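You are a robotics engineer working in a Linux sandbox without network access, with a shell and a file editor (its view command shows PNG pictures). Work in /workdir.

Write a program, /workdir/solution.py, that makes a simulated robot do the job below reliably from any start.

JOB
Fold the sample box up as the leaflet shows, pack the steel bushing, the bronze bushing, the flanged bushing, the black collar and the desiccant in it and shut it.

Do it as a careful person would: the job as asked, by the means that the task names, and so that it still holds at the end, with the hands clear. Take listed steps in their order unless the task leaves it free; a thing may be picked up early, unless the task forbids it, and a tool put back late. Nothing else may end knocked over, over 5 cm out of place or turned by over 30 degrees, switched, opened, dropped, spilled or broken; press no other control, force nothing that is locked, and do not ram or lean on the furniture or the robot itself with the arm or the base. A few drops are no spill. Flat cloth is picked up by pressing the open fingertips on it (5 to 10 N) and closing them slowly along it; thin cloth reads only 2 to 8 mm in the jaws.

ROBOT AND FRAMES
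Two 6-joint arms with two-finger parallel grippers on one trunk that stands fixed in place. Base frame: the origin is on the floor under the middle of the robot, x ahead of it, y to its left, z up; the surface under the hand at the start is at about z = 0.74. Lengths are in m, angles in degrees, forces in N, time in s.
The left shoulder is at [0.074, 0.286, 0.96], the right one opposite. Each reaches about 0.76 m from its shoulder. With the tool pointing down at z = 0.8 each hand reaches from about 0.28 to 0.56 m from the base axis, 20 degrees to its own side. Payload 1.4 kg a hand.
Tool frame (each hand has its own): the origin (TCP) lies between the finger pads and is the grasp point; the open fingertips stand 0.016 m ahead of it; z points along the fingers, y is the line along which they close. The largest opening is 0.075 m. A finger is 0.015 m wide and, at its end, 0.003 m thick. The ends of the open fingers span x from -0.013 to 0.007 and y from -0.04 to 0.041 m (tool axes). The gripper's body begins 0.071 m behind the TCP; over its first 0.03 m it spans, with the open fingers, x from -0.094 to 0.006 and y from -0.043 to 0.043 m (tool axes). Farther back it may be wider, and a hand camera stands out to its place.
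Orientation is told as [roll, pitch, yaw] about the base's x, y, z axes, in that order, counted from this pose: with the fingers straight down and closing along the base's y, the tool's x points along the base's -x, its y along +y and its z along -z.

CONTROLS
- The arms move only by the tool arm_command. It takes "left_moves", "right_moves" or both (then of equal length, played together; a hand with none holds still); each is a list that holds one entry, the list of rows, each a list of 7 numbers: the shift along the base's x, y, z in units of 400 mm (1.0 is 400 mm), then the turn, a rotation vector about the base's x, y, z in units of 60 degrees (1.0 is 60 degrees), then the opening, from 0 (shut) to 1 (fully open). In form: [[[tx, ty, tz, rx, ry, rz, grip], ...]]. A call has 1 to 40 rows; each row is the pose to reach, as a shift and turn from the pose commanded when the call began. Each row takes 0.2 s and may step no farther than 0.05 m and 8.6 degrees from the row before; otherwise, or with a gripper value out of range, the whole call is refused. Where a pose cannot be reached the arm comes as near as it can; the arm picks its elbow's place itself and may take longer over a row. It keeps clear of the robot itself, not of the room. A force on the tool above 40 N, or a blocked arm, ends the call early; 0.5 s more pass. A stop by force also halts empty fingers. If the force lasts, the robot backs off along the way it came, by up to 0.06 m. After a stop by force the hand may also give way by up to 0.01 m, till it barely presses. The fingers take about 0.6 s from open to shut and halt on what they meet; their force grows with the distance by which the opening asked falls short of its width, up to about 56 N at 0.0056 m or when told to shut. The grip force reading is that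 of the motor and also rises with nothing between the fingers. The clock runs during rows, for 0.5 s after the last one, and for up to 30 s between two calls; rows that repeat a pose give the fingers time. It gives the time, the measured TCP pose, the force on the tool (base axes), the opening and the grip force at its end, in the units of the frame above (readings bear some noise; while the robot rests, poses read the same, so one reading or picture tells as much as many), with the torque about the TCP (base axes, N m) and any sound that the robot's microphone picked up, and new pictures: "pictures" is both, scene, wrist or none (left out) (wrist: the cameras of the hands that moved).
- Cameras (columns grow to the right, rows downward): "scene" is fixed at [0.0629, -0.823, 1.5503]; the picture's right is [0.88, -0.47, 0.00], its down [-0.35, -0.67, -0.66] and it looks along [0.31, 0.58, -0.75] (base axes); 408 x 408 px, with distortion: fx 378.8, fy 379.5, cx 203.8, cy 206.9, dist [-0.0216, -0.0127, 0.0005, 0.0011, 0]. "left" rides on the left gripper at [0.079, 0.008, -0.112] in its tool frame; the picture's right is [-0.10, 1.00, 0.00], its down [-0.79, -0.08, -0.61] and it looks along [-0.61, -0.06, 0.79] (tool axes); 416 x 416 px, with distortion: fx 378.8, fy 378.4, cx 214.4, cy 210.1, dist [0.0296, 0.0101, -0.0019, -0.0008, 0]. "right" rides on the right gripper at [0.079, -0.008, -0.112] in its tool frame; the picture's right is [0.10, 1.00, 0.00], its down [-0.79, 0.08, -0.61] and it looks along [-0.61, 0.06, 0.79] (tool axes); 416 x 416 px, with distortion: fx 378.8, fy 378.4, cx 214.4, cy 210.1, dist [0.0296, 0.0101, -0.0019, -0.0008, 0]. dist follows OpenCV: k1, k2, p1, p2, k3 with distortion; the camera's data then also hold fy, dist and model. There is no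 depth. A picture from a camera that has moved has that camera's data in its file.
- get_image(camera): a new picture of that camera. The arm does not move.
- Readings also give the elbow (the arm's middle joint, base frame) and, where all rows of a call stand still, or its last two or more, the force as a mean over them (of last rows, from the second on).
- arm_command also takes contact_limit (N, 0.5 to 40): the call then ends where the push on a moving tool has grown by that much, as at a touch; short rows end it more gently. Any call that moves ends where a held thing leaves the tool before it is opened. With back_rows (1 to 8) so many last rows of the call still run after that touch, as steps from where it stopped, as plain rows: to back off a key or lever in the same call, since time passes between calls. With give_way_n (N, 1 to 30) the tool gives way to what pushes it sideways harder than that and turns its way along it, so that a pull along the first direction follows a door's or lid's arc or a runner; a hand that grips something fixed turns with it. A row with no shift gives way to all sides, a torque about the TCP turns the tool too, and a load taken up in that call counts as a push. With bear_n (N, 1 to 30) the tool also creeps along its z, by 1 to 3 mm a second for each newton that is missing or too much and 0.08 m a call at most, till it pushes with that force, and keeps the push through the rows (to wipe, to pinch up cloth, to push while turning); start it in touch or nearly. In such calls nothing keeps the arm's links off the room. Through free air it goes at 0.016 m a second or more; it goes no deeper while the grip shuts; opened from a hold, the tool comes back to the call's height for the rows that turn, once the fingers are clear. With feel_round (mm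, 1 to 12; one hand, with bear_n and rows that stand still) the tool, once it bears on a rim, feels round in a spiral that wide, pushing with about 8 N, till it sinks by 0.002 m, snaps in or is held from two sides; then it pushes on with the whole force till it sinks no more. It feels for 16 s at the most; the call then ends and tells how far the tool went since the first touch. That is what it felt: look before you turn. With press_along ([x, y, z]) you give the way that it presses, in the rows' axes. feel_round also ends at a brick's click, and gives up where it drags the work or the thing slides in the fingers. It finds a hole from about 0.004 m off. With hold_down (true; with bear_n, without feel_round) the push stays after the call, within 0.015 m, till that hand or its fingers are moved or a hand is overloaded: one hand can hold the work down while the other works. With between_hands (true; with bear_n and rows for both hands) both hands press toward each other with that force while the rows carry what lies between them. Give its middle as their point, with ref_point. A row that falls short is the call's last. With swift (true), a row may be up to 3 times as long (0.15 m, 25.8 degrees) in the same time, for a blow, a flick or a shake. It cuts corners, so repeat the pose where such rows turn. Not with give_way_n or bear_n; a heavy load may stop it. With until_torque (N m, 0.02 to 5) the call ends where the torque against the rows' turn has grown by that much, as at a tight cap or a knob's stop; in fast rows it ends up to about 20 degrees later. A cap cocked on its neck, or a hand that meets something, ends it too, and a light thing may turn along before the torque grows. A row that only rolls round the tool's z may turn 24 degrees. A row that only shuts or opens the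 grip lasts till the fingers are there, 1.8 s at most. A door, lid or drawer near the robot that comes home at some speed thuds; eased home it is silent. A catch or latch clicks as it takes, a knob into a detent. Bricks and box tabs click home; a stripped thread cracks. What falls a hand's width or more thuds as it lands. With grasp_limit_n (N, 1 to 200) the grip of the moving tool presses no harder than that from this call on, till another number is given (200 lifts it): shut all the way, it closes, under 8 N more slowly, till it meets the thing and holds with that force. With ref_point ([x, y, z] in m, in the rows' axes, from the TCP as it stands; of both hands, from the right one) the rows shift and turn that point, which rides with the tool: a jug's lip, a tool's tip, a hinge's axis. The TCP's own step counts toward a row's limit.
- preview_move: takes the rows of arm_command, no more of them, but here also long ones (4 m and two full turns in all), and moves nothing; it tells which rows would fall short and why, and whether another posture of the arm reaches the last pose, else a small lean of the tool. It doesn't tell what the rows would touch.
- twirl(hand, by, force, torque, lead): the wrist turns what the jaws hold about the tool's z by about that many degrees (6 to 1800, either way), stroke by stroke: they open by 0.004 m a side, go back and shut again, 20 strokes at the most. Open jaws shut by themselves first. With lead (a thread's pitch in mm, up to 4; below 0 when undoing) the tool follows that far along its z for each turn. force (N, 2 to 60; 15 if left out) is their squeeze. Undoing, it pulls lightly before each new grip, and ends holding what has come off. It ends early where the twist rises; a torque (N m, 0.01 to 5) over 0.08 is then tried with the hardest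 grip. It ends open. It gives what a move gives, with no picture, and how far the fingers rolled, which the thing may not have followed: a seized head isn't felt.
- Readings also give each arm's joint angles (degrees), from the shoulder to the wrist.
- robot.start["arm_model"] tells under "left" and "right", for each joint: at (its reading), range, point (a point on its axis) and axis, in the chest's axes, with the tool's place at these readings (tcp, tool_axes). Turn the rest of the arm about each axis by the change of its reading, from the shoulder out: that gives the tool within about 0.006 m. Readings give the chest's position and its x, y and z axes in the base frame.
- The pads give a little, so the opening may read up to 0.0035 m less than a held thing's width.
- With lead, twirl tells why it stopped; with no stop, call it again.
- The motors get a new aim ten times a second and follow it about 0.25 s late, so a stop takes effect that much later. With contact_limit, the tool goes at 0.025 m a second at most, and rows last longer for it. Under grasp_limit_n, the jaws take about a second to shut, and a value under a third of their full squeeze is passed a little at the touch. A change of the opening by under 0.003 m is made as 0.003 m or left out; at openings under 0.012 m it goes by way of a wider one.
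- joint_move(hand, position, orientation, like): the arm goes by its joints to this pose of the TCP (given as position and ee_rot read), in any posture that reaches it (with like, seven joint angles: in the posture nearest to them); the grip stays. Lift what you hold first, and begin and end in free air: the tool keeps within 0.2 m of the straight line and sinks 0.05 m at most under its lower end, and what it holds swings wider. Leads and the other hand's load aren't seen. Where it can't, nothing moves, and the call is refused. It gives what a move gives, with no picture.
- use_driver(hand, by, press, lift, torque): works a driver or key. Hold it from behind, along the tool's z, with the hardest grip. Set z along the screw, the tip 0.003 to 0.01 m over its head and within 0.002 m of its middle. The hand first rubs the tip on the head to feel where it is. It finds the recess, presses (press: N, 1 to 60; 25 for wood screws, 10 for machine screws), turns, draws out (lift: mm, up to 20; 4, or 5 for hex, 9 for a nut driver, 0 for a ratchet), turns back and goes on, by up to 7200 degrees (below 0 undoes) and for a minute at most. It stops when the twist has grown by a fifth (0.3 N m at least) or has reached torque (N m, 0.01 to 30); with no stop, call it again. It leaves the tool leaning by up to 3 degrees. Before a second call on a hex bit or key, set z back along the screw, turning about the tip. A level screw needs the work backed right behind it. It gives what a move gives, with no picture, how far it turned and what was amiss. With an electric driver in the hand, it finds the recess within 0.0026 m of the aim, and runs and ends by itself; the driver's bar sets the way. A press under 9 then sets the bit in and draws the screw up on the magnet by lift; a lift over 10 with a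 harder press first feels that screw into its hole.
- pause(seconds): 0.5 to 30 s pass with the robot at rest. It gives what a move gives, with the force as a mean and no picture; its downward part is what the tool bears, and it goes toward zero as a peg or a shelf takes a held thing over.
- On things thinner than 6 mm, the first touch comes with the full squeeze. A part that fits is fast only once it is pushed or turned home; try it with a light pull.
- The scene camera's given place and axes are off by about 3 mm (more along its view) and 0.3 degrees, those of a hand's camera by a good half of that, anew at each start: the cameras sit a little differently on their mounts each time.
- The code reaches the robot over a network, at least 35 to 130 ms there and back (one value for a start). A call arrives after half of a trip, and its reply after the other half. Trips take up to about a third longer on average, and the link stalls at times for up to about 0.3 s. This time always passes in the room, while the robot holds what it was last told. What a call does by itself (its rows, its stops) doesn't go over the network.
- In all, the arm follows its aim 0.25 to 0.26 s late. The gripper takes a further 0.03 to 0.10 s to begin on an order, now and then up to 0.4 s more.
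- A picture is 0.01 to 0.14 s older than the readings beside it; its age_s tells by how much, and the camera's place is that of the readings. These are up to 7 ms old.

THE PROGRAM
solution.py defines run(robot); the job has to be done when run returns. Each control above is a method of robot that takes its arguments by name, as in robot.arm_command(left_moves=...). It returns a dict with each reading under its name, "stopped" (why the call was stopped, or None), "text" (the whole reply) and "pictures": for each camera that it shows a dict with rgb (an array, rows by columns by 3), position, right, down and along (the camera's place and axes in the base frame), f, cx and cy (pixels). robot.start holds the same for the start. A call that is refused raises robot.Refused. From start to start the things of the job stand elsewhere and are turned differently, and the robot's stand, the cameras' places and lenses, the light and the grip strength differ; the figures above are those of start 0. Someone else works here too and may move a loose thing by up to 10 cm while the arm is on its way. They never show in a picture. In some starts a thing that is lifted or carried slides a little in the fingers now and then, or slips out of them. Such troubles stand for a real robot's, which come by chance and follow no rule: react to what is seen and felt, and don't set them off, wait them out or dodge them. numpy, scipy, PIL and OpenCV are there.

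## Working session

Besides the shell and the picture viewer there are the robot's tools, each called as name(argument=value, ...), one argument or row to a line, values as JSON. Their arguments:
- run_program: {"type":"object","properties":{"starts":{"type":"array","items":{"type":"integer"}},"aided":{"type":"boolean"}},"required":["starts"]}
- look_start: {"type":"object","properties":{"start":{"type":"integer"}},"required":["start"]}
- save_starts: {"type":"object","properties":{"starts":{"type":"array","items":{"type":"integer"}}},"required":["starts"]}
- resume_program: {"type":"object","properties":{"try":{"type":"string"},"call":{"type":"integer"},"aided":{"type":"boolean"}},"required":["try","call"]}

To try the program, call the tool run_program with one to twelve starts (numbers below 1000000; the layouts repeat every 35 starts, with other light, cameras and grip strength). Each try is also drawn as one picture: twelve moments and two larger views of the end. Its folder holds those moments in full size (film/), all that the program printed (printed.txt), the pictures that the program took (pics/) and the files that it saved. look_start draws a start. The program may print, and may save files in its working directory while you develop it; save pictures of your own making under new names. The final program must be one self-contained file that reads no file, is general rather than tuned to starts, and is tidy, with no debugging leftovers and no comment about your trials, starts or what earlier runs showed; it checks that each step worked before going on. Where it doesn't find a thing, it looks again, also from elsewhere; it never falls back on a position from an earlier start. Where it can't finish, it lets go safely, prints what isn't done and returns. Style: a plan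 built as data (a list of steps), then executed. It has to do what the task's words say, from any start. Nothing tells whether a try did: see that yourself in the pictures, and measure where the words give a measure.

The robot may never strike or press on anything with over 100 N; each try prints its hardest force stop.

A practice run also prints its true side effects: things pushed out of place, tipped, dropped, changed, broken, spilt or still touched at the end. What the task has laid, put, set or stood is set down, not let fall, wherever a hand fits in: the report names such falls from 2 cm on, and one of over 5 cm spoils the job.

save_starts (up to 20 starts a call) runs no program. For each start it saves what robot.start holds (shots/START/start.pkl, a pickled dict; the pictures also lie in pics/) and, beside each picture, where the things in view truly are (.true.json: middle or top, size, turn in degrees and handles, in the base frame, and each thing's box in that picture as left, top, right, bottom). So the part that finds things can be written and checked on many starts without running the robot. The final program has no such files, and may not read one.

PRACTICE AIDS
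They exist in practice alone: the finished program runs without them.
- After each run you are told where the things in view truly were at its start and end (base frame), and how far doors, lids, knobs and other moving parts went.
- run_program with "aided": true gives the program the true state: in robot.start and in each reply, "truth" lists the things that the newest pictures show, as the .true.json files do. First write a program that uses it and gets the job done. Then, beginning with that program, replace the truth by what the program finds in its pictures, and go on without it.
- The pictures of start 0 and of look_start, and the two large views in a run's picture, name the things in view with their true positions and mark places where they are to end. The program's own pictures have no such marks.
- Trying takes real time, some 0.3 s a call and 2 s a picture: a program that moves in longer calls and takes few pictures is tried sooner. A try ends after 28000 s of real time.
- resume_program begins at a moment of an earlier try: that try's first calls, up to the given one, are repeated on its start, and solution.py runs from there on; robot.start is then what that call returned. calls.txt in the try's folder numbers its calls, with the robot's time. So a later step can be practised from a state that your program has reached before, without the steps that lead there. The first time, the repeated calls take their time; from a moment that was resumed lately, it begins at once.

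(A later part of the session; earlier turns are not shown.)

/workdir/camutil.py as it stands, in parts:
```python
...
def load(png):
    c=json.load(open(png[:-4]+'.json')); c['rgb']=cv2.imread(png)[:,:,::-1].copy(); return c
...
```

```bash
cd /workdir && cat dev.py p4_job.py e_lock.py; tail -30 e1.py
```

```text
np.set_printoptions(precision=1,suppress=True,linewidth=200)
TN={'right side':'near side','left side':'far side','right front ear':'near front ear','left front ear':'far front ear','right back ear':'near back ear','left back ear':'far back ear','front wall':'front','wall top':'top','inner wall':'inner','back wall':'back','lid':'lid','right lid wing':'near wing','left lid wing':'far wing','lid flap':'flap'}
SHORT={'near side':'ns','far side':'fs','near front ear':'nfe','far front ear':'ffe','near back ear':'nbe','far back ear':'fbe','front':'fr','top':'top','inner':'in','back':'bk','lid':'lid','near wing':'nw','far wing':'fw','flap':'fl'}
CAL={18:{'left':[0.1,0.59,-1.28,1.05,0.35,1.37],'right':[-1.06,0.85,-1.47,2.03,-0.98,2.88]},12:{'left':[-0.85,1.38,-1.34,1.77,-0.36,-0.48],'right':[0.73,0.64,-0.98,1.36,3.39,0.41]}}
def truth_into(box,things):
    d={x['name']:x for x in things or []}; seen=[]
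    for k,v in TN.items():
        if 'sample box '+k in d: box.angle[v]=d['sample box '+k]['now']; seen.append(v)
    if 'sample box' not in d: return seen
    box.tilt=d['sample box']['tilt']; A=[[0,0]];B=[d['sample box']['centre'][:2]]
    for k,v in {'back wall':[0,-.0816],'front wall':[0,.0816],'right side':[-.0965,0],'left side':[.0965,0]}.items():
        if 'sample box '+k in d: A.append(v);B.append(d['sample box '+k]['pivot'][:2])
    A=np.array(A)@[1,1j];B=np.array(B)@[1,1j]
    r=np.sum((B-B.mean())*np.conj(A-A.mean())) if len(A)>2 else np.exp(1j*np.radians(d['sample box']['yaw']-180))
    r/=abs(r); t=B.mean()-r*A.mean(); box.origin=np.array([t.real,t.imag,TABLE]); box.yaw=np.degrees(np.angle(r))
    return seen
def state(box,names=None):
    return '|%.0f %.0f %.1f %d| '%(*box.origin[:2]*1000,box.yaw,getattr(box,'tilt',0))+' '.join('%s=%.0f'%(SHORT[k],box.angle[k]) for k in (names or HINGES) if names or abs(box.angle[k])>1.5)
MODEL18={'left': {'at': [5.15, 19.1, 0.0, 88.44, 72.14, 90.6, 4.79], 'range': [[-148.0, 173.0], [-88.0, 118.0], [0.0, 0.0], [2.0, 175.0], [-88.0, 88.0], [2.0, 178.0], [-118.0, 118.0]], 'point': [[0.06, 0.3, -0.0409], [0.0799, 0.2982, 0.0], [0.0799, 0.2982, 0.0], [0.1659, 0.2904, 0.2495], [0.4166, 0.2678, 0.2328], [0.4564, 0.2643, 0.1591], [0.4173, 0.2682, 0.1235]], 'axis': [[0.0, 0.0, -1.0], [0.0898, 0.996, 0.0], [0.0, 0.0, 0.0], [0.0898, 0.996, 0.0], [0.0898, 0.996, 0.0], [0.996, -0.0898, 0.0056], [-0.0065, -0.0099, 0.9999]], 'slides': [False, False, False, False, False, False, False], 'tcp': [0.3741, 0.2697, -0.0077], 'tool_axes': [[-1.0, 0.0063, -0.0065], [0.0063, 0.9999, 0.0099], [0.0065, 0.0099, -0.9999]]}, 'right': {'at': [49.08, 26.02, 0.0, 78.51, 74.96, 89.89, 48.35], 'range': [[-148.0, 173.0], [-88.0, 118.0], [0.0, 0.0], [2.0,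 175.0], [-88.0, 88.0], [2.0, 178.0], [-118.0, 118.0]], 'point': [[0.06, -0.3, -0.0409], [0.0731, -0.2849, 0.0], [0.0731, -0.2849, 0.0], [0.1489, -0.1974, 0.2372], [0.3141, -0.0068, 0.2339], [0.3404, 0.0236, 0.1602], [0.3147, -0.006, 0.1246]], 'axis': [[0.0, 0.0, 1.0], [-0.7557, 0.6549, 0.0], [0.0, 0.0, 0.0], [-0.7557, 0.6549, 0.0], [-0.7557, 0.6549, 0.0], [-0.6549, -0.7556, -0.009], [0.0044, 0.0081, -1.0]], 'slides': [False, False, False, False, False, False, False], 'tcp': [0.2713, -0.0055, -0.0066], 'tool_axes': [[-0.9999, -0.0128, -0.0045], [-0.0128, 0.9999, 0.0081], [0.0044, 0.0081, -1.0]]}}
def tips(c):
    a=c.hand.arm; p,R=a.pose(); o=c.box.at(c.hinge); B=c.box.R; out=B@c.out
    f=lambda s:((p+R[:,1]*s*c.camera*a.width/2000-o)@out*1000,(p+R[:,1]*s*c.camera*a.width/2000-o)[2]*1000)
    return 'th%.1f w%.1f g%.0f f1(%.1f %.1f) f2(%.1f %.1f) roll%.1f box%.0f'%(c.angle,a.width,c.job.last['right_grasp_force'],*f(1),*f(-1),np.degrees(np.arcsin(R[:,2]@out)),(o-c.origin)@out*1000)

class Job:
    def __init__(self, robot, cal=18, **known):
        self.robot = robot
        if 'arm_model' not in robot.start: robot.start['arm_model']=MODEL18
        self.hands = {h: Hand(self, h) for h in ('left', 'right')}
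        self.left, self.right = self.hands.values()
        self.box = Box()
        for k,v in SHORT.items(): self.box.angle[k]=known.get(v,0.)
        self.take(robot.start)
        for h in self.hands.values():
            h.arm.offset = np.radians(CAL[cal][h.name])
            h.anchor()

    def take(self, reply):
        self.last = reply
        for hand in self.hands.values():
            hand.arm.read(reply)
        self.seen = truth_into(self.box, reply.get('truth'))
        for k in reply:
            if 'sound' in k or 'heard' in k: print('!!', k, reply[k])
        return reply

    def look(self, cam='wrist'):
        self.right.send([(self.right.arm.aim, self.right.arm.grip)], pictures=cam)

    def show(self, tag, *names):
        a = self.right.arm
        print(tag, 't%.0f w%.1f' % (self.last['time_s'], a.width), 'F%d,%d,%d' % tuple(a.force), state(self.box, names))


def drag(job, x, y):
    hand, box = job.right, job.box
    for _ in range(5):
        shift, spin = np.array([x, y, TABLE]) - box.origin, -box.yaw
        if abs(shift[0]) < 0.006 and abs(shift[1]) < 0.012 and abs(spin) < 3:
            return
        spot = np.array([-20, -50, CARD])
        p0, p1 = box.at(spot), np.array([x, y, TABLE]) + spot * MM
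        p1 = p0 + 1.12 * (p1 - p0)
        R0, R1 = box.R @ DOWN, turn(Z, box.yaw + 1.15 * spin) @ DOWN
        hand.travel(dict(p=p0 + 0.008 * Z, R=R0, grip=OPEN), height=0.05, settle=1)
        hand.move(dict(p=p0), dict(push=-12 * Z, at=0, rows=2), dict(push=-12 * Z + 6 * unit(p1 - p0)), dict(p=p1, R=R1), step=0.012, twist=3)
        hand.move(dict(push=[0, 0, 0]), dict(p=p1 + 0.07 * Z))
        job.look()
        job.show('drag')


class Crease:
    """Folds up a panel that lies on the table. x runs outward from the hinge, z up, in mm; roll leans the hand inward."""

    def __init__(self, job, names, hinge, out, length):
        self.job, self.hand, self.box = job, job.right, job.box
        self.names, self.length = names, length
        self.hinge, self.out = np.array([*hinge, 0.]), np.array([*out, 0.])
        self.along = np.cross(self.out, Z)
        self.camera, self.pitch, self.shift = 1, 0, np.zeros(3)

    @property
    def angle(self):
        return sum(self.box.angle[n] for n in self.names)

    def fix(self):
        self.origin, self.axes = self.box.at(self.hinge), self.box.R

    def free(self, x, z, roll):
        """The middle between the fingertips at x, z."""
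        down = self.out * sin(roll) - Z * cos(roll)
        side = self.along * self.camera
        R = self.axes @ np.array([side, np.cross(down, side), down]).T @ turn(Y, self.pitch)
        return dict(p=self.origin + self.axes @ (self.out * x + Z * (z + 5.5 * abs(sin(self.pitch)))) * MM, R=R, push=[0, 0, 0])

    def planted(self, inset, roll, width, press, up=0):
        """The inner fingertip presses on the card, inset from the hinge."""
        w = self.free(-inset + width / 2 * cos(roll), CARD + up + width / 2 * sin(roll), roll)
        return dict(w, push=-press * Z, at=self.camera * width / 2)

    def choose(self, poses, pitches):
        best = []
        for self.pitch in pitches:
            for self.camera in (1, -1):
                best.append((self.hand.arm.reach(poses()), -len(best), self.pitch, self.camera))
        n, _, self.pitch, self.camera = max(best)
        return n

    def span(self, angle, inset, roll):
        """The opening at which the outer finger touches the panel's edge."""
        return (self.length * cos(angle) + inset) * cos(roll) + (self.length * sin(angle) - CARD) * sin(roll)

    def prise(self, press=20, squeeze=11, inset=None, angles=(14, 17, 20, 22)):
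        hand, L, start = self.hand, self.length, self.angle
        self.fix()
        roll0 = -3
        inset = inset or 68 - self.span(start, 0, roll0)

        def lifted(angle):
            edge = np.array([inset + L * cos(angle), L * sin(angle) - CARD - L * sin(start)])
            w = self.planted(inset, angle_of(*edge), np.linalg.norm(edge), press)
            return dict(w, push=w['push'] - self.axes @ self.out * press * 0.15)

        if self.choose(lambda: [self.planted(inset, 0, OPEN, 0, 70), lifted(start), lifted(30)], (0, 8, -8, 16, -16)) < 3:
            raise Trouble('no reach')
        wide = self.span(start, inset, roll0) + 7
        hand.travel(dict(self.planted(inset, roll0, wide, 0, 15), grip=wide), settle=2)
        hand.move(dict(self.planted(inset, roll0, wide, 0, 2), rows=3), dict(push=-press * Z, at=self.camera * wide / 4, rows=3))
        hand.move(dict(p=self.planted(inset, roll0, self.span(start, inset, roll0), 0)['p'], grip=L - 5, rows=3),
                  dict(rows=2), grasp_limit_n=squeeze)
        log = '%.0f' % hand.arm.width
        for a in angles:
            hand.move(dict(lifted(start + a), rows=4), dict(rows=12), pictures="wrist")
            log += ' %.0f/%.0f' % (self.angle, hand.arm.width)
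        hand.move(dict(self.planted(inset, 8, OPEN, press), grip=OPEN, ramp=True, rows=5), dict(push=[0, 0, 0], rows=2),
                  self.planted(inset, 0, OPEN, 0, 70))
        self.job.look()
        self.job.show('prise c%d p%d %s' % (self.camera, self.pitch, log), *self.names)

    def bend(self, roll, hold=10, squeeze=40, then=None, sink=None):
        hand, L, start = self.hand, self.length, self.angle
        self.fix()
        bite = min(L * 0.45, L * sin(start))
        deep = bite > 12
        radius = L - bite - 2
        top = 90 if deep else 50
        gap = lambda a: min(L, max(0, (bite + CARD * cos(a)) * cos(a) / sin(a)) + CARD * sin(a))
        rise = lambda a: dict(self.free(L * cos(a) - gap(a) / 2, L * sin(a) - bite + 1.5, 0 if a > 30 else -2), push=-(7 if a < 45 else 3) * Z, at=0)
        lean = lambda a: self.free(-radius * sin(a), radius * cos(a), a)
        rolls = np.arange(3, roll + 1, 3) if deep else []
        width = min(OPEN, gap(start) + 24)
        first = dict(rise(start), push=[0, 0, 0])
        n = self.choose(lambda: [dict(rise(start), p=rise(start)['p'] * [1, 1, 0] + (TABLE + 0.085) * Z), rise(start), rise(90)] + [lean(a) for a in rolls], (0, 8, -8, 16, -16)) - 3
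        if n < min(8, len(rolls)):
            raise Trouble('no reach')
        first = dict(rise(start), push=[0, 0, 0])
        hand.travel(dict(first, p=first['p'] + (bite + 10) * MM * Z, grip=width), settle=1)
        hand.move(dict(first, rows=3), settle=1)
        hand.move(dict(rise(start), rows=2), dict(grip=0, rows=5), grasp_limit_n=squeeze)
        log = '%.0f/%.0f' % (self.angle, hand.arm.width)
        for a in np.linspace(start, top, 5)[1:]:
            hand.move(dict(rise(a), rows=3))
            log += ' %.0f/%.0f' % (self.angle, hand.arm.width)
        if deep and then:
            print(log); return then(bite)
        if deep:
            hand.move(*[lean(a) for a in rolls[:n]])
        if deep and sink:
            r = rolls[n - 1]
            log += ' lean %.0f' % self.angle
            def sunk(a, press):
                w = bite * sin(a - 90 - r) + CARD
                return dict(self.free(radius * cos(a) - (w - CARD) / 2 * cos(r), radius * sin(a) + 1.5 - (w - CARD) / 2 * sin(r), r), push=-press * Z, at=0)
            hand.move(dict(sunk(90 + r, 4), rows=2), grasp_limit_n=6)
            for a, press in ((sink - 10, 7), (sink, 10)):
                hand.move(dict(sunk(a, press), rows=4), pictures='both'); log += ' %.0f/%.0f' % (self.angle, hand.arm.width)
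        hand.wait(hold)
        log += ' top %.0f' % self.angle
        if deep:
            hand.move(*[lean(a) for a in rolls[:n][::-2]], lean(-5 if roll else -25))
        hand.move(dict(grip=50, push=[0, 0, 0], rows=3), self.free(10 if roll else 28, 80, 0))
        self.job.look()
        self.job.show('bend %d c%d p%d %s' % (3 * n, self.camera, self.pitch, log), *self.names)

    def fold(self, roll=54, hold=10):
        for _ in range(5):
            if self.angle > 60:
                break
            if self.length * sin(self.angle) < 3.5:
                self.prise()
            else:
                self.bend(roll, hold)


def guard(f):
    def run(robot):
        try: f(robot)
        except Trouble as e: print('ERR', str(e)[:300])
    return run

def fold_ear(job, side, end, goal=140, hold=10, press=5):
    """Pinches an ear and turns it in, while bearing on the base's other corner so that the blank cannot spin."""
    hand, box, name = job.right, job.box, f'{side} {end} ear'
    sx, sy = (-1 if side == 'near' else 1), (1 if end == 'front' else -1)
    start, corner = box.angle[name], box.at(sx * 96.5, -sy * 81.6, 0)
    def pose(a, up=0, press=0, lean=88):
        R, t = box.frames(**{name.replace(' ', '_'): a, side + '_side': lean})[name]
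        cam = unit(R @ Y * [1, 1, 0]) * sx * sy
        p = R @ np.array([sx * 122, sy * (78.2 + (30 if sx < 0 else 40)), 1.5]) * MM + t + up * MM * Z
        return dict(p=p, R=np.array([cam, np.cross(-Z, cam), -Z]).T, push=-press * Z, at=0, moment=np.cross(corner - p, -press * Z))
    way = [pose(a, 0, press) for a in np.arange(start, goal + 1, 5)]
    way = way[:hand.arm.reach(way)]
    lean = box.angle[side + ' side']
    hand.travel(dict(pose(start, 35, 0, lean), grip=40), settle=1)
    hand.move(pose(start, 0, 0, lean), settle=1)
    hand.jaws(0, 56)
    hand.move(dict(way[0], rows=4))
    log = ''
    for i in range(0, len(way), 6):
        hand.move(*way[i:i + 6], pictures='both'); log += ' %.0f/%.0f/%.0f' % (box.angle[name], box.angle[side + ' side'], box.yaw)
    hand.wait(hold); top = box.angle[name]
    hand.move(*way[:-12:-1])
    hand.move(dict(push=[0, 0, 0], moment=[0, 0, 0], rows=3), dict(grip=24, rows=4), dict(p=hand.arm.goal[0] + 0.06 * Z)); job.look('both'); job.show('ear %d%s top %.0f' % (len(way), log, top), name, side + ' side')

def shift_box(job, x, y, yaw=0, slack=(0.012, 0.025, 4)):
    hand, box = job.right, job.box
    if abs(box.origin[0] - x) < slack[0] and abs(box.origin[1] - y) < slack[1] and abs(box.yaw - yaw) < slack[2]:
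        return
    wall = Crease(job, ['far side'], (96.5, 0), (1, 0), 47.3)
    def poses():
        wall.fix()
        here = [wall.free(26 * cos(wall.angle), z, 0) for z in (62, 26)]
        wall.axes = turn(Z, yaw)
        wall.origin = np.array([x, y, TABLE]) + wall.axes @ wall.hinge * MM
        return here + [wall.free(0, z, 0) for z in (27, 80)]
    wall.choose(poses, (0, 10, -10))
    over, down, there, up = poses()
    hand.travel(dict(over, grip=36), settle=1)
    hand.move(down)
    hand.jaws(0, 25)
    hand.move(there, step=0.015, twist=3, settle=1)
    hand.jaws(30)
    hand.move(up)
    job.look(); job.show('shift')

def on_inner(box, front, top, inner, bite=21, x=-18):
    R, t = box.frames(front=front, top=top, inner=inner)['inner']
    down, cam = -(R @ Y), -(R @ X)
    return dict(p=R @ np.array([x, 181.5 - bite, 1.5]) * MM + t, R=np.array([cam, np.cross(down, cam), down]).T, push=[0, 0, 0])


F=('front','top','inner')
def straddle(job, roll_max, press=20, squeeze=8, hold=10):
    hand, box = job.right, job.box
    c = Crease(job, ['front'], (-12, 81.6), (0, 1), 55.3); c.fix(); L = c.length; start = c.angle
    R, t = box.frames()['inner']
    end = (R @ np.array([0, 181.5, 0]) * MM + t - c.origin) @ box.R[:, 1] / MM
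    corner = L * cos(start)
    inset = min(69 - corner, 30)
    up = L * sin(start)
    roll0 = -3 if start < 5 else -1.5
    def lifted(a):
        e = np.array([inset + L * cos(a), L * sin(a)])
        roll = angle_of(*e) - np.degrees(np.arcsin(up / np.linalg.norm(e))) + roll0
        w = c.planted(inset, roll, np.sqrt(e @ e - up ** 2), press)
        return dict(w, push=w['push'] - c.axes @ c.out * press * 0.15, roll=roll, a=a)
    c.camera = -1 if (c.free(0, 0, 0)['R'][0, 0] > 0) else 1
    way = [lifted(a) for a in np.arange(start, 112, 4)]
    way = [w for w in way if w['roll'] < roll_max]
    n = hand.arm.reach(way); print('inset %.0f end %.0f n %d/%d' % (inset, end, n, len(way))); way = way[:n]
    over = min(inset, 70 - end)
    hand.travel(dict(c.planted(over, 0, OPEN, 0, 85), grip=OPEN), height=0.095, settle=1)
    hand.move(c.planted(over, 0, OPEN, 0, 35), c.planted(inset, roll0, OPEN, 0, 10), settle=1)
    hand.move(dict(c.planted(inset, roll0, OPEN, 0, 2), rows=3), dict(push=-press * Z, at=c.camera * OPEN / 4, rows=3))
    hand.move(dict(p=c.planted(inset, roll0, inset + corner, 0)['p'], grip=0, rows=3), dict(rows=4), grasp_limit_n=squeeze)

    for i in range(0, n, 6):
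        hand.move(*[dict(w, rows=3) for w in way[i:i + 6]], pictures='wrist')
    hand.wait(hold); job.look('both')
    back = [w for w in way if w['a'] > max(start, 0.64 * (way[-1]['a'] - 10)) + 3][::-1]
    if back: hand.move(*back[::2], back[-1])
    hand.move(dict(push=[0, 0, 0], rows=2), dict(p=hand.arm.goal[0] + 0.003 * Z, grip=OPEN, rows=4), c.planted(inset, 0, OPEN, 0, 100))
    job.look('both'); job.show('up')


def erect(job, side):
    hand, box = job.right, job.box
    s = -1 if side == 'near' else 1
    wall = Crease(job, [side + ' side'], (96.5 * s, 0), (s, 0), 47.3); wall.fix()
    poses = lambda: [wall.free(30 * cos(wall.angle), z, 0) for z in (62, 30)] + [wall.free(-2, 30, 3)]
    wall.choose(poses, (0, 10, -10))
    over, down, lean = poses()
    hand.travel(dict(over, grip=36), settle=1)
    hand.move(down); hand.jaws(0, 20); hand.move(lean); hand.move(down); hand.jaws(30); hand.move(over)
    job.look(); job.show('erect', side + ' side')
E4=F+('near side','far side')
def hold_base(job, lean=30, press=18):
    hand, box = job.right, job.box
    w = dict(p=box.at(-18, -55, CARD + 2), R=box.R @ turn(X, lean) @ DOWN, grip=0)
    hand.travel(dict(w, p=w['p'] - 0.07 * w['R'][:, 2]))
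    hand.move(dict(w, p=w['p'] + 0.008 * Z), settle=1)
    hand.move(w, dict(push=-press * Z, at=0, rows=3))

class Front:
    def __init__(self, job, x=-30, pitch=28):
        self.job, self.hand, self.box, self.x, self.pitch = job, job.left, job.box, x, pitch
        self.origin, self.axes = self.box.origin.copy(), self.box.R

    def span(self, t2, roll, w, force=(0, 0), **k):
        m = np.array(t2) - w / 2 * np.array([cos(roll), sin(roll)])
        R = self.axes @ turn(X, roll) @ turn(Y, -self.pitch) @ DOWN
        return dict(dict(p=self.origin + self.axes @ [self.x, *m] * MM - R[:, 2] * 5.5 * sin(self.pitch) * MM, R=R, grip=w, ramp=True, push=self.axes @ [0, *force]), **k)

    def outside(self, panel, y, front, off=0, force=0, roll=-55):
        R, t = self.box.frames(front=front)[panel]
        spot = self.axes.T @ (R @ [0, y * MM, -off * MM] + t - self.origin) / MM
        return self.span(spot[1:], roll, 72, force * (self.axes.T @ R[:, 2])[1:])

    def rep(self, tag):
        a=self.hand.arm; p,R=a.pose(); f=lambda v:(self.axes.T@(v-self.origin)/MM).round().astype(int)[1:]
        print(tag,f(a.goal[0]),f(p),'w%.0f'%a.width,a.force.round().astype(int),state(self.box,E4))

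    def approach(self, w):
        self.hand.travel(dict(w, p=w['p'] - w['R'][:, 2] * 0.06), height=0.12, settle=1)
        self.hand.move(w, settle=1, pictures='both'); self.rep('at')

    def lift(self, goal=55):
        hand, box = self.hand, self.box
        f0, top, fold = box.angle['front'], box.angle['top'], box.angle['top'] + box.angle['inner']
        def held(front, slope, width=0, force=0, up=0):
            R, t = box.frames(front=front, top=top, inner=slope - front - top)['inner']
            spot = self.axes.T @ (R @ [0, 158 * MM, CARD / 2 * MM] + t - self.origin) / MM
            return self.span(spot[1:] + [0, up], slope - 90, 0, force * np.array([-sin(front), cos(front)]), grip=width, ramp=False)
        R, t = box.frames()['inner']
        edge = (self.axes.T @ (R @ [0, 181.5 * MM, 0] + t - self.origin) / MM)[1:]
        first = self.span(edge - [9, 19], 0, 0, grip=46)
        hand.travel(dict(first, p=first['p'] + 0.035 * Z), height=0.11, settle=1)
        hand.move(first, settle=1, pictures='both'); self.rep('at')
        hand.persist(dict(held(f0, 90), rows=8), dict(rows=4), pictures='both', grasp_limit_n=40); self.rep('pinched')
        way = [held(f, max(90, f + 45), 0, min(3.5, (f - f0) / 4)) for f in np.arange(f0, goal + 1, 5)]
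        hand.persist(*way, pictures='both'); hand.wait(8); self.rep('top')
        hand.persist(held(40, 85), held(26, 76), pictures='both'); self.rep('back')
        hand.jaws(30)
        hand.move(held(26, 76, 30, 0, 45), pictures='both'); self.rep('free')

    def lock(self):
        hand, f0, span = self.hand, self.box.angle['front'], self.span
        arc = lambda f, force, off=0: self.outside('front', 123.6, f, off, force, np.interp(f, [30, 80], [-55, -72]))
        self.approach(arc(f0, 0, 6))
        force = 4
        hand.persist(*[arc(f, force * (f - f0) / (88 - f0)) for f in np.linspace(f0, 88, 9)], pictures='both'); self.rep('pushed')
        for _ in range(3):
            short = (hand.arm.pose()[0] - hand.arm.goal[0]) @ self.axes[:, 1] / MM
            if short < 3: break
            force += 0.2 * short
            hand.persist(dict(arc(88, force), rows=3), pictures='both'); self.rep('F%.1f' % force)
        for t2, roll, w, force, G in (((84.5, 43), -72, 36, (-force, 0), 15), ((84.5, 43), -30, 34, (-2, -1.2), 15), ((84, 42), 0, 34, (-0.5, -2.5), 15), ((83.5, 28), 0, 32, (0, -8), 15), ((83, 20), 0, 22, (0, -10), 15),
                ((83, 18), 0, 0, (0, -8), 15), ((83, 18), 0, 0, (0, -8), 56), ((83, 18), 0, 0, (0, -20), 56)):
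            hand.persist(span(t2, roll, max(w, 9), force, rows=8, grip=w), dict(rows=5), pictures='both', grasp_limit_n=G); self.rep('z%d r%d G%d' % (t2[1], roll, G))
        hand.persist(dict(push=[0, 0, 0], rows=2)); hand.jaws(66); hand.move(dict(p=hand.arm.goal[0] - hand.arm.goal[1][:, 2] * 0.09), pictures='both'); self.job.show('up')

        first = self.span(edge - [9, 19], 0, 0, grip=46)
        hand.travel(dict(first, p=first['p'] + 0.035 * Z), height=0.11, settle=1)
        hand.move(first, settle=1, pictures='both'); self.rep('at')
        hand.persist(dict(held(f0, 90), rows=8), dict(rows=4), pictures='both', grasp_limit_n=40); self.rep('pinched')
        way = [held(f, max(90, f + 45), 0, min(3.5, (f - f0) / 4)) for f in np.arange(f0, goal + 1, 5)]
        hand.persist(*way, pictures='both'); hand.wait(8); self.rep('top')
        hand.persist(held(40, 85), held(26, 76), pictures='both'); self.rep('back')
        hand.jaws(30)
        hand.move(held(26, 76, 30, 0, 45), pictures='both'); self.rep('free')

    def lock(self):
        hand, f0, span = self.hand, self.box.angle['front'], self.span
        arc = lambda f, force, off=0: self.outside('front', 123.6, f, off, force, np.interp(f, [30, 80], [-55, -72]))
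        self.approach(arc(f0, 0, 6))
        force = 4
        hand.persist(*[arc(f, force * (f - f0) / (88 - f0)) for f in np.linspace(f0, 88, 9)], pictures='both'); self.rep('pushed')
        for _ in range(3):
            short = (hand.arm.pose()[0] - hand.arm.goal[0]) @ self.axes[:, 1] / MM
            if short < 3: break
            force += 0.2 * short
            hand.persist(dict(arc(88, force), rows=3), pictures='both'); self.rep('F%.1f' % force)
        for t2, roll, w, force, G in (((84.5, 43), -72, 36, (-force, 0), 15), ((84.5, 43), -30, 34, (-2, -1.2), 15), ((84, 42), 0, 34, (-0.5, -2.5), 15), ((83.5, 28), 0, 32, (0, -8), 15), ((83, 20), 0, 22, (0, -10), 15),
                ((83, 18), 0, 0, (0, -8), 15), ((83, 18), 0, 0, (0, -8), 56), ((83, 18), 0, 0, (0, -20), 56)):
            hand.persist(span(t2, roll, max(w, 9), force, rows=8, grip=w), dict(rows=5), pictures='both', grasp_limit_n=G); self.rep('z%d r%d G%d' % (t2[1], roll, G))
        hand.persist(dict(push=[0, 0, 0], rows=2)); hand.jaws(66); hand.move(dict(p=hand.arm.goal[0] - hand.arm.goal[1][:, 2] * 0.09), pictures='both'); self.job.show('up')

def run(robot):
    job=Job(robot,ns=84,fs=85,top=5,nfe=82,ffe=82,**{'in':43}); job.look('both'); box=job.box
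    hold_base(job); job.look('both'); job.show('held')
    f=Front(job); f.lift(); f.lock()
```

```bash
cd /workdir && ls runs | tail -5 && ls runs/060_start18 runs/060_start18/pics | head -80 && cat runs/060_start18/printed.txt && ls v
```

```text
056_start18
057_start18
058_start18
059_start18
060_start18
runs/060_start18:
calls.txt
film
film.png
pics
printed.txt
solution.py

runs/060_start18/pics:
377_right.json
377_right.png
377_scene.json
377_scene.png
382_right.json
382_right.png
382_scene.json
382_scene.png
385_left.json
385_left.png
385_scene.json
385_scene.png
387_left.json
387_left.png
387_scene.json
387_scene.png
388_left.json
388_left.png
388_scene.json
388_scene.png
390_left.json
390_left.png
390_scene.json
390_scene.png
392_left.json
392_left.png
392_scene.json
392_scene.png
396_left.json
396_left.png
396_scene.json
396_scene.png
398_left.json
398_left.png
398_scene.json
398_scene.png
399_left.json
399_left.png
399_scene.json
399_scene.png
400_left.json
400_left.png
400_scene.json
400_scene.png
401_left.json
401_left.png
401_scene.json
401_scene.png
402_left.json
402_left.png
402_scene.json
402_scene.png
403_left.json
403_left.png
403_scene.json
403_scene.png
404_left.json
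404_left.png
404_scene.json
404_scene.png
405_left.json
405_left.png
405_scene.json
405_scene.png
406_left.json
406_left.png
406_scene.json
406_scene.png
407_left.json
407_left.png
407_scene.json
held t712 w0.0 F0,-1,19 |389 -234 -0.5 0| top=5 in=43 ns=84 nfe=81 nbe=83 nw=21 fs=85 ffe=81 fbe=80 fw=4
at [158  19] [156  16] w46 [ 0  0 -3] |389 -234 -0.5 0| fr=0 top=5 in=43 ns=84 fs=85
pinched [135  27] [135  31] w2 [-4  7  2] |389 -233 -0.5 0| fr=1 top=13 in=76 ns=84 fs=85
top [108  71] [106  76] w2 [-4 12 -1] |389 -233 -0.5 0| fr=56 top=6 in=38 ns=83 fs=84
back [136  50] [137  49] w2 [ 1 -5 -1] |389 -233 -0.5 0| fr=25 top=6 in=45 ns=83 fs=84
free [136  95] [130 100] w30 [-1  0 -1] |389 -233 -0.6 0| fr=25 top=6 in=44 ns=83 fs=84
at [104  43] [104  41] w72 [ 0  1 -4] |389 -233 -0.6 0| fr=25 top=6 in=44 ns=83 fs=84
pushed [76 78] [80 69] w72 [-1  7  3] |389 -233 -0.7 0| fr=75 top=6 in=44 ns=82 fs=84
F4.9 [76 78] [80 70] w72 [2 4 2] |389 -233 -0.7 0| fr=76 top=6 in=44 ns=82 fs=84
F5.6 [76 78] [79 71] w72 [3 4 2] |389 -233 -0.7 0| fr=78 top=6 in=44 ns=81 fs=84
z43 r-72 G15 [81 61] [76 63] w38 [-2  5  3] |389 -233 -0.5 0| fr=87 top=5 in=44 ns=81 fs=84
z43 r-30 G15 [71 53] [48 74] w35 [-4  5  4] |389 -233 -0.5 0| fr=90 top=11 in=63 ns=81 fs=82
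z42 r0 G15 [67 44] [52 61] w35 [-4  7  7] |389 -233 -0.5 0| fr=81 top=15 in=91 ns=81 fs=82
z28 r0 G15 [68 30] [45 36] w31 [-2  0 10] |389 -233 -0.5 0| fr=90 top=20 in=121 ns=85 fs=85
z20 r0 G15 [72 22] [49 19] w21 [ 2 -7  5] |389 -233 -0.6 0| fr=90 top=29 in=126 ns=87 fs=87
z18 r0 G15 [79 20] [56 12] w0 [  3 -10   3] |389 -233 -0.6 0| fr=90 top=27 in=127 ns=87 fs=87
z18 r0 G56 [79 20] [56 12] w0 [  3 -10   2] |389 -233 -0.6 0| fr=90 top=27 in=127 ns=87 fs=87
z18 r0 G56 [79 20] [56  9] w0 [ 3 -9  9] |389 -233 -0.6 0| fr=90 top=25 in=127 ns=87 fs=87
ERR stopped in row 1 (right hand): the force on the tool passed its limit at 40 N (the readings are from after the stop); the commanded pose is now the measured one
a.png
b.png
blank_avg.npy
cal.pkl
cal.txt
m.png
```

```bash
cd /workdir && python3 - <<'E'
import cv2,numpy as np
fs=['398','399','400','401','402','403','404','405']
rows=[]
for f in fs:
    a=cv2.imread(f'runs/060_start18/pics/{f}_left.png'); rows.append(a)
m=np.vstack([np.hstack(rows[:4]),np.hstack(rows[4:])])
cv2.imwrite('v/m.png',m)
rows=[]
for f in fs:
    a=cv2.imread(f'runs/060_start18/pics/{f}_scene.png'); rows.append(cv2.resize(a[130:270,130:270],None,fx=3,fy=3,interpolation=cv2.INTER_CUBIC))
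m=np.vstack([np.hstack(rows[:4]),np.hstack(rows[4:])])
cv2.imwrite('v/a.png',m)
E
```

```text
(no output)
```

View /workdir/v/m.png

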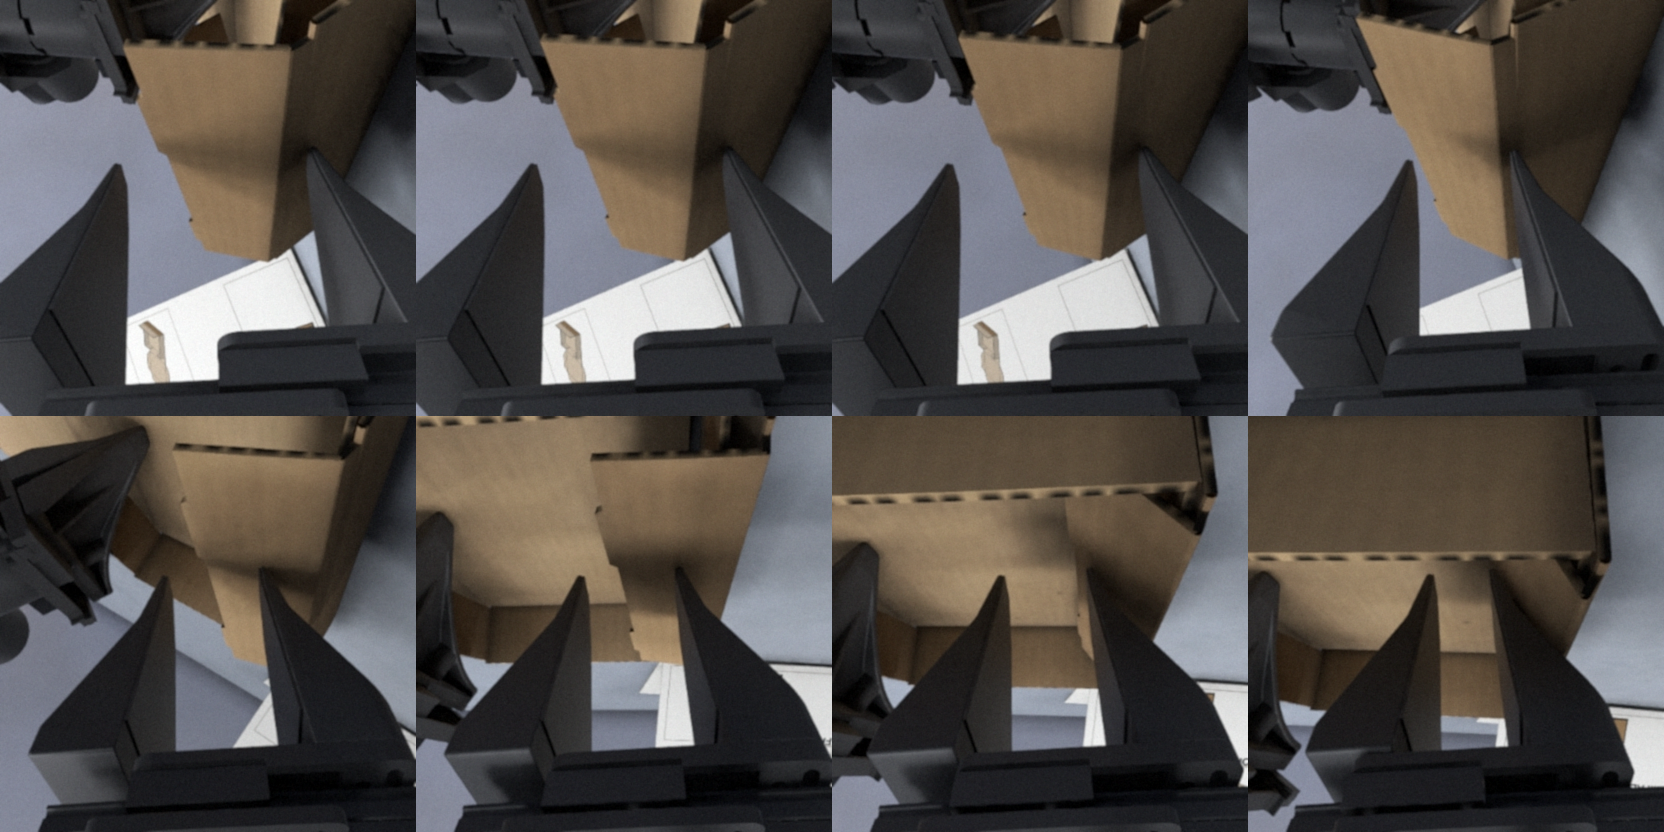

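View /workdir/v/a.png

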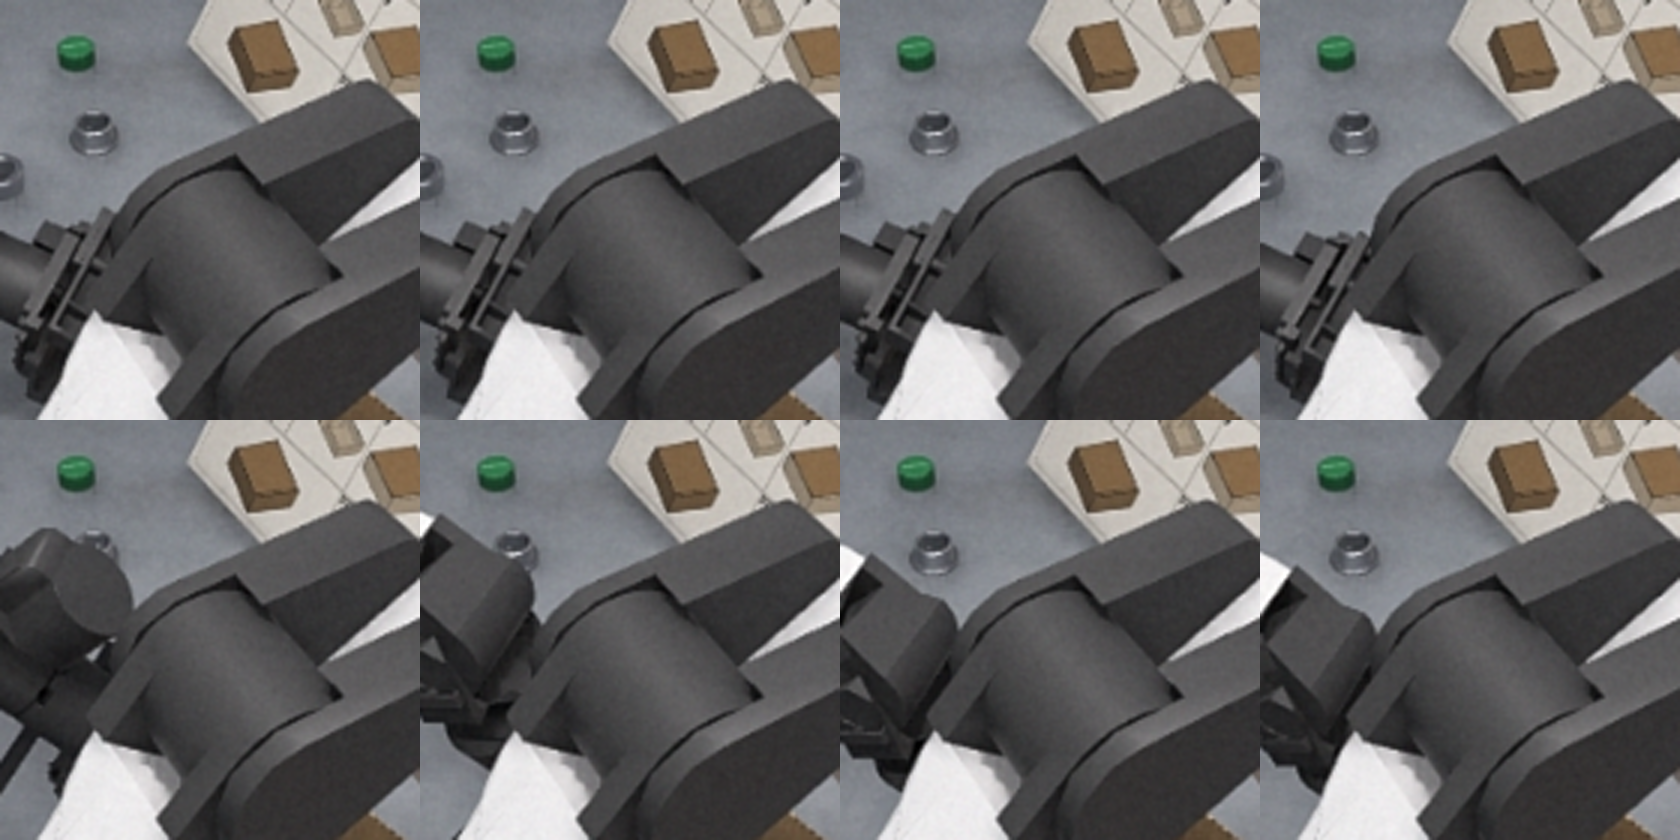

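```bash
cd /workdir && for r in 055 056 057 059; do echo == $r; cut -c1-150 runs/${r}_start18/printed.txt; done; python3 - <<'E'
import json
t=json.load(open('/workdir/shots/18/pics/000_scene.true.json'))
t=t if isinstance(t,list) else t.get('things',t)
for x in t:
    if 'box' in x['name']: print(x)
E
```

```text
== 055
held t816 w0.0 F0,-2,19 |395 -189 -0.8 0| fr=31 top=5 in=77 ns=84 nfe=83 nbe=82 nw=21 fs=85 ffe=82 fbe=80 fw=4
at [103  46] [103  46] w72 [-1  2  1] |395 -189 -0.8 0| fr=31 top=5 in=77 ns=84 fs=85 nfe=83 ffe=82
pushed [65 74] [75 62] w72 [-3  8  3] |395 -189 -0.8 0| fr=67 top=5 in=77 ns=83 fs=83 nfe=85 ffe=85
trim [65 74] [72 65] w72 [ 2  3 -4] |395 -189 -0.8 0| fr=71 top=5 in=77 ns=82 fs=83 nfe=86 ffe=86
z43 r-55 [75 60] [81 49] w38 [1 1 3] |395 -189 -0.8 0| fr=70 top=5 in=77 ns=82 fs=82 nfe=86 ffe=86
z43 r-25 [69 52] [70 49] w35 [-3  5  2] |395 -189 -0.8 0| fr=85 top=7 in=93 ns=82 fs=82 nfe=89 ffe=89
z42 r0 [66 44] [65 45] w35 [-3  8  4] |395 -189 -0.8 0| fr=90 top=10 in=108 ns=82 fs=82 nfe=91 ffe=91
z28 r0 [66 30] [67 37] w35 [-2  3  8] |395 -189 -0.8 0| fr=91 top=14 in=112 ns=83 fs=83 nfe=91 ffe=91
z18 r0 [70 20] [70 35] w27 [ 0 -5  9] |395 -189 -0.8 0| fr=90 top=16 in=122 ns=85 fs=85 nfe=90 ffe=90
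z12 r0 [77 14] [72 33] w23 [ 1 -5  8] |395 -189 -0.8 0| fr=90 top=18 in=127 ns=86 fs=86 nfe=90 ffe=90
shut [77 14] [77 32] w9 [ 0 -1  6] |395 -189 -1.0 0| fr=91 top=55 in=123 ns=88 fs=88 nfe=90 ffe=90
up t854 w0.0 F0,-1,19 |395 -189 -1.0 0| fr=52 top=27 in=77 ns=84 nfe=83 nbe=82 nw=21 fs=85 ffe=84 fbe=80 fw=4
== 056
held t816 w0.0 F1,-2,20 |395 -189 -0.8 0| fr=31 top=5 in=77 ns=84 nfe=83 nbe=82 nw=21 fs=85 ffe=82 fbe=80 fw=4
at [103  46] [103  45] w72 [ 1  1 -4] |395 -189 -0.8 0| fr=31 top=5 in=77 ns=84 fs=85 nfe=83 ffe=82
pushed [65 74] [75 62] w72 [-3  8  2] |395 -189 -0.8 0| fr=67 top=5 in=77 ns=83 fs=83 nfe=85 ffe=85
trim [65 74] [71 65] w72 [ 2  2 -5] |395 -189 -0.8 0| fr=73 top=5 in=77 ns=82 fs=83 nfe=86 ffe=86
z43 r-55 G15 [75 60] [79 52] w38 [0 2 3] |395 -189 -0.8 0| fr=75 top=5 in=77 ns=82 fs=82 nfe=87 ffe=87
z43 r-25 G15 [69 52] [70 50] w35 [-3  6  3] |395 -189 -0.8 0| fr=85 top=7 in=92 ns=82 fs=82 nfe=89 ffe=89
z42 r0 G15 [66 44] [65 44] w35 [-4  8  4] |395 -189 -0.8 0| fr=90 top=10 in=109 ns=82 fs=82 nfe=90 ffe=90
ERR stopped in row 11 (left hand): the held thing left the tool; the commanded pose is now the measured one
== 057
held t816 w0.0 F0,0,18 |395 -189 -0.8 0| fr=31 top=5 in=77 ns=84 nfe=83 nbe=82 nw=21 fs=85 ffe=82 fbe=80 fw=4
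at [103  46] [103  45] w72 [ 0  0 -4] |395 -189 -0.8 0| fr=31 top=5 in=77 ns=84 fs=85
pushed [65 74] [75 62] w72 [-4  9  3] |395 -189 -0.8 0| fr=67 top=5 in=77 ns=83 fs=83
trim [65 74] [72 65] w72 [-1  4 -4] |395 -189 -0.8 0| fr=71 top=5 in=77 ns=82 fs=83
z43 r-55 G15 [75 60] [80 51] w38 [0 2 2] |395 -189 -0.8 0| fr=72 top=5 in=77 ns=82 fs=82
z43 r-25 G15 [69 52] [70 49] w35 [-3  5  2] |395 -189 -0.8 0| fr=85 top=7 in=92 ns=82 fs=82
z42 r0 G15 [66 44] [65 44] w35 [-3  7  3] |395 -189 -0.8 0| fr=90 top=10 in=109 ns=82 fs=82
z28 r0 G15 [67 30] [69 32] w33 [ 0  1 11] |395 -189 -0.8 0| fr=91 top=18 in=116 ns=84 fs=84
z20 r0 G15 [72 22] [72 25] w23 [ 0 -4 10] |395 -189 -0.8 0| fr=90 top=26 in=126 ns=86 fs=86
z16 r0 G8 [78 18] [73 21] w20 [ 2 -4  7] |395 -189 -0.8 0| fr=90 top=35 in=124 ns=87 fs=87
z16 r0 G8 [78 18] [75  6] w19 [ 0 -1  8] |395 -189 -0.8 0| fr=90 top=42 in=123 ns=87 fs=87
z14 r0 G8 [78 16] [75  5] w19 [-2  1 18] |395 -189 -0.8 0| fr=90 top=42 in=123 ns=87 fs=87
z14 r0 G14 [78 16] [74  5] w19 [-1  4 16] |395 -189 -0.8 0| fr=90 top=42 in=123 ns=88 fs=88
r6 [78 15] [75  6] w20 [-1  7 19] |395 -189 -0.8 0| fr=90 top=42 in=123 ns=88 fs=88
r12 [78 15] [76  8] w23 [ 1  6 21] |395 -189 -0.8 0| fr=91 top=42 in=123 ns=88 fs=88
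r0 [78 16] [76  5] w18 [ 1 -2 12] |395 -189 -0.8 0| fr=90 top=44 in=124 ns=88 fs=88
up t873 w0.0 F1,-1,20 |395 -189 -0.8 0| fr=52 top=23 in=77 ns=84 nfe=83 nbe=82 nw=21 fs=85 ffe=83 fbe=80 fw=4
== 059
held t712 w0.0 F0,-1,19 |389 -234 -0.5 0| top=5 in=43 ns=84 nfe=81 nbe=83 nw=21 fs=85 ffe=81 fbe=80 fw=4
at [158  19] [156  17] w46 [-4  3  0] |389 -234 -0.5 0| fr=0 top=5 in=43 ns=84 fs=85
pinched [135  27] [136  30] w2 [-4  7  2] |389 -233 -0.6 0| fr=1 top=12 in=75 ns=84 fs=85
top [108  70] [106  75] w2 [-4 12 -1] |389 -233 -0.6 0| fr=57 top=6 in=37 ns=83 fs=83
back [136  50] [136  49] w2 [ 1 -5 -2] |389 -233 -0.6 0| fr=26 top=5 in=44 ns=83 fs=83
free [136  95] [130 100] w30 [ 0  0 -2] |389 -233 -0.6 0| fr=26 top=5 in=44 ns=83 fs=83
at [104  44] [104  43] w72 [-1  1 -3] |389 -233 -0.6 0| fr=26 top=5 in=44 ns=83 fs=83
pushed [66 74] [77 63] w72 [-4 10  2] |389 -233 -0.6 0| fr=66 top=5 in=44 ns=82 fs=82
z43 r-55 G15 [75 60] [87 47] w52 [-1  6  4] |389 -233 -0.6 0| fr=50 top=5 in=63 ns=82 fs=82
z43 r-25 G15 [70 52] [76 47] w49 [-3  7  3] |389 -233 -0.6 0| fr=64 top=8 in=76 ns=81 fs=81
z42 r0 G15 [66 44] [68 44] w48 [-2  8  3] |389 -233 -0.6 0| fr=79 top=10 in=83 ns=81 fs=81
z28 r0 G15 [67 30] [76 33] w48 [-3  5 12] |389 -233 -0.6 0| fr=72 top=13 in=97 ns=83 fs=83
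z20 r0 G15 [72 22] [77 31] w48 [-1 -4 12] |389 -233 -0.6 0| fr=71 top=13 in=98 ns=84 fs=84
z18 r0 G15 [78 20] [77 32] w48 [ 0 -6 11] |389 -233 -0.6 0| fr=69 top=13 in=98 ns=84 fs=84
z18 r0 G56 [78 20] [78 32] w48 [ 0 -4 10] |389 -233 -0.6 0| fr=69 top=10 in=101 ns=84 fs=84
z18 r0 G56 [78 20] [79 30] w48 [-2  1 16] |389 -233 -0.6 0| fr=68 top=10 in=102 ns=84 fs=84
up t777 w0.0 F0,-1,19 |389 -233 -0.6 0| fr=41 top=6 in=60 ns=84 nfe=83 nbe=83 nw=21 fs=84 ffe=82 fbe=80 fw=4
{'name': 'sample box', 'centre': [0.44, -0.05, 0.741], 'size': [0.193, 0.163, 0.003], 'yaw': 172.0, 'tilt': 0, 'foot_top_z': [0.74, 0.743], 'box': [130, 206, 235, 284]}
{'name': 'sample box inside', 'top': [0.439, -0.052, 0.743], 'size': [0.166, 0.126], 'yaw': 172.0}
{'name': 'sample box right side', 'centre': [0.321, -0.034, 0.741], 'moves': 'turns', 'axis': [0.14, 0.99, 0.0], 'pivot': [0.344, -0.037, 0.741], 'now': 0.0, 'shut_open': [90.0, 0.0], 'box': [113, 238, 164, 293]}
{'name': 'sample box right front ear', 'centre': [0.336, 0.073, 0.741], 'handles': [[0.343, 0.095, 0.741]], 'moves': 'turns', 'axis': [0.99, -0.14, 0.0], 'pivot': [0.331, 0.044, 0.741], 'now': -0.0, 'shut_open': [90.0, 0.0], 'box': [107, 224, 130, 246]}
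{'name': 'sample box right back ear', 'centre': [0.306, -0.137, 0.741], 'handles': [[0.308, -0.158, 0.741]], 'moves': 'turns', 'axis': [-0.99, 0.14, 0.0], 'pivot': [0.309, -0.111, 0.741], 'now': 0.0, 'shut_open': [90.0, 0.0], 'box': [146, 283, 175, 309]}
{'name': 'sample box inner wall', 'centre': [0.461, 0.107, 0.741], 'handles': [[0.464, 0.122, 0.741]], 'moves': 'turns', 'axis': [0.99, -0.14, 0.0], 'pivot': [0.458, 0.084, 0.741], 'now': 0.0, 'shut_open': [90.0, 0.0], 'box': [114, 186, 184, 224]}
{'name': 'sample box front wall', 'centre': [0.454, 0.054, 0.741], 'moves': 'turns', 'axis': [0.99, -0.14, 0.0], 'pivot': [0.451, 0.031, 0.741], 'now': -0.0, 'shut_open': [90.0, 0.0], 'box': [121, 195, 196, 237]}
{'name': 'sample box wall top', 'centre': [0.458, 0.081, 0.741], 'moves': 'turns', 'axis': [0.99, -0.14, 0.0], 'pivot': [0.457, 0.077, 0.741], 'now': -0.0, 'shut_open': [90.0, 0.0], 'box': [122, 195, 186, 225]}
{'name': 'sample box back wall', 'centre': [0.425, -0.154, 0.741], 'moves': 'turns', 'axis': [-0.99, 0.14, 0.0], 'pivot': [0.428, -0.131, 0.741], 'now': -0.0, 'shut_open': [90.0, 0.0], 'box': [164, 246, 247, 300]}
{'name': 'sample box right lid wing', 'centre': [0.302, -0.241, 0.741], 'handles': [[0.288, -0.25, 0.741]], 'moves': 'turns', 'axis': [0.14, 0.99, 0.0], 'pivot': [0.32, -0.241, 0.741], 'now': 0.0, 'shut_open': [90.0, 0.0], 'box': [173, 301, 218, 358]}
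{'name': 'sample box lid', 'centre': [0.411, -0.253, 0.741], 'moves': 'turns', 'axis': [-0.99, 0.14, 0.0], 'pivot': [0.422, -0.178, 0.741], 'now': 0.0, 'shut_open': [90.0, 0.0], 'box': [178, 260, 293, 356]}
```

```bash
cd /workdir && ls runs/ | tr '\n' ' '; ls pics | head; ls old; ls runs/001*/pics | head -30
```

```text
002_start1 004_start0 005_start0 006_start0 007_start18 008_start12 008_start13 008_start18 009_start18 010_start18 011_start18 012_start18 013_start18 014_start18 015_start18 016_start18 017_start18 018_start18 019_start18 020_start18 021_start18 022_start18 023_start18 024_start18 025_start25 026_start18 027_start18 028_start18 029_start18 030_start18 031_start18 032_start18 033_start18 034_start18 035_start18 036_start18 037_start18 038_start18 039_start18 040_start18 041_start18 042_start18 043_start18 044_start18 045_start18 046_start18 047_start18 048_start18 049_start18 050_start18 051_start18 052_start18 053_start18 054_start18 055_start18 056_start18 057_start18 058_start18 059_start18 060_start18 e_flatten.py
motion.py
pre.pyls: cannot access 'runs/001*/pics': No such file or directory
```

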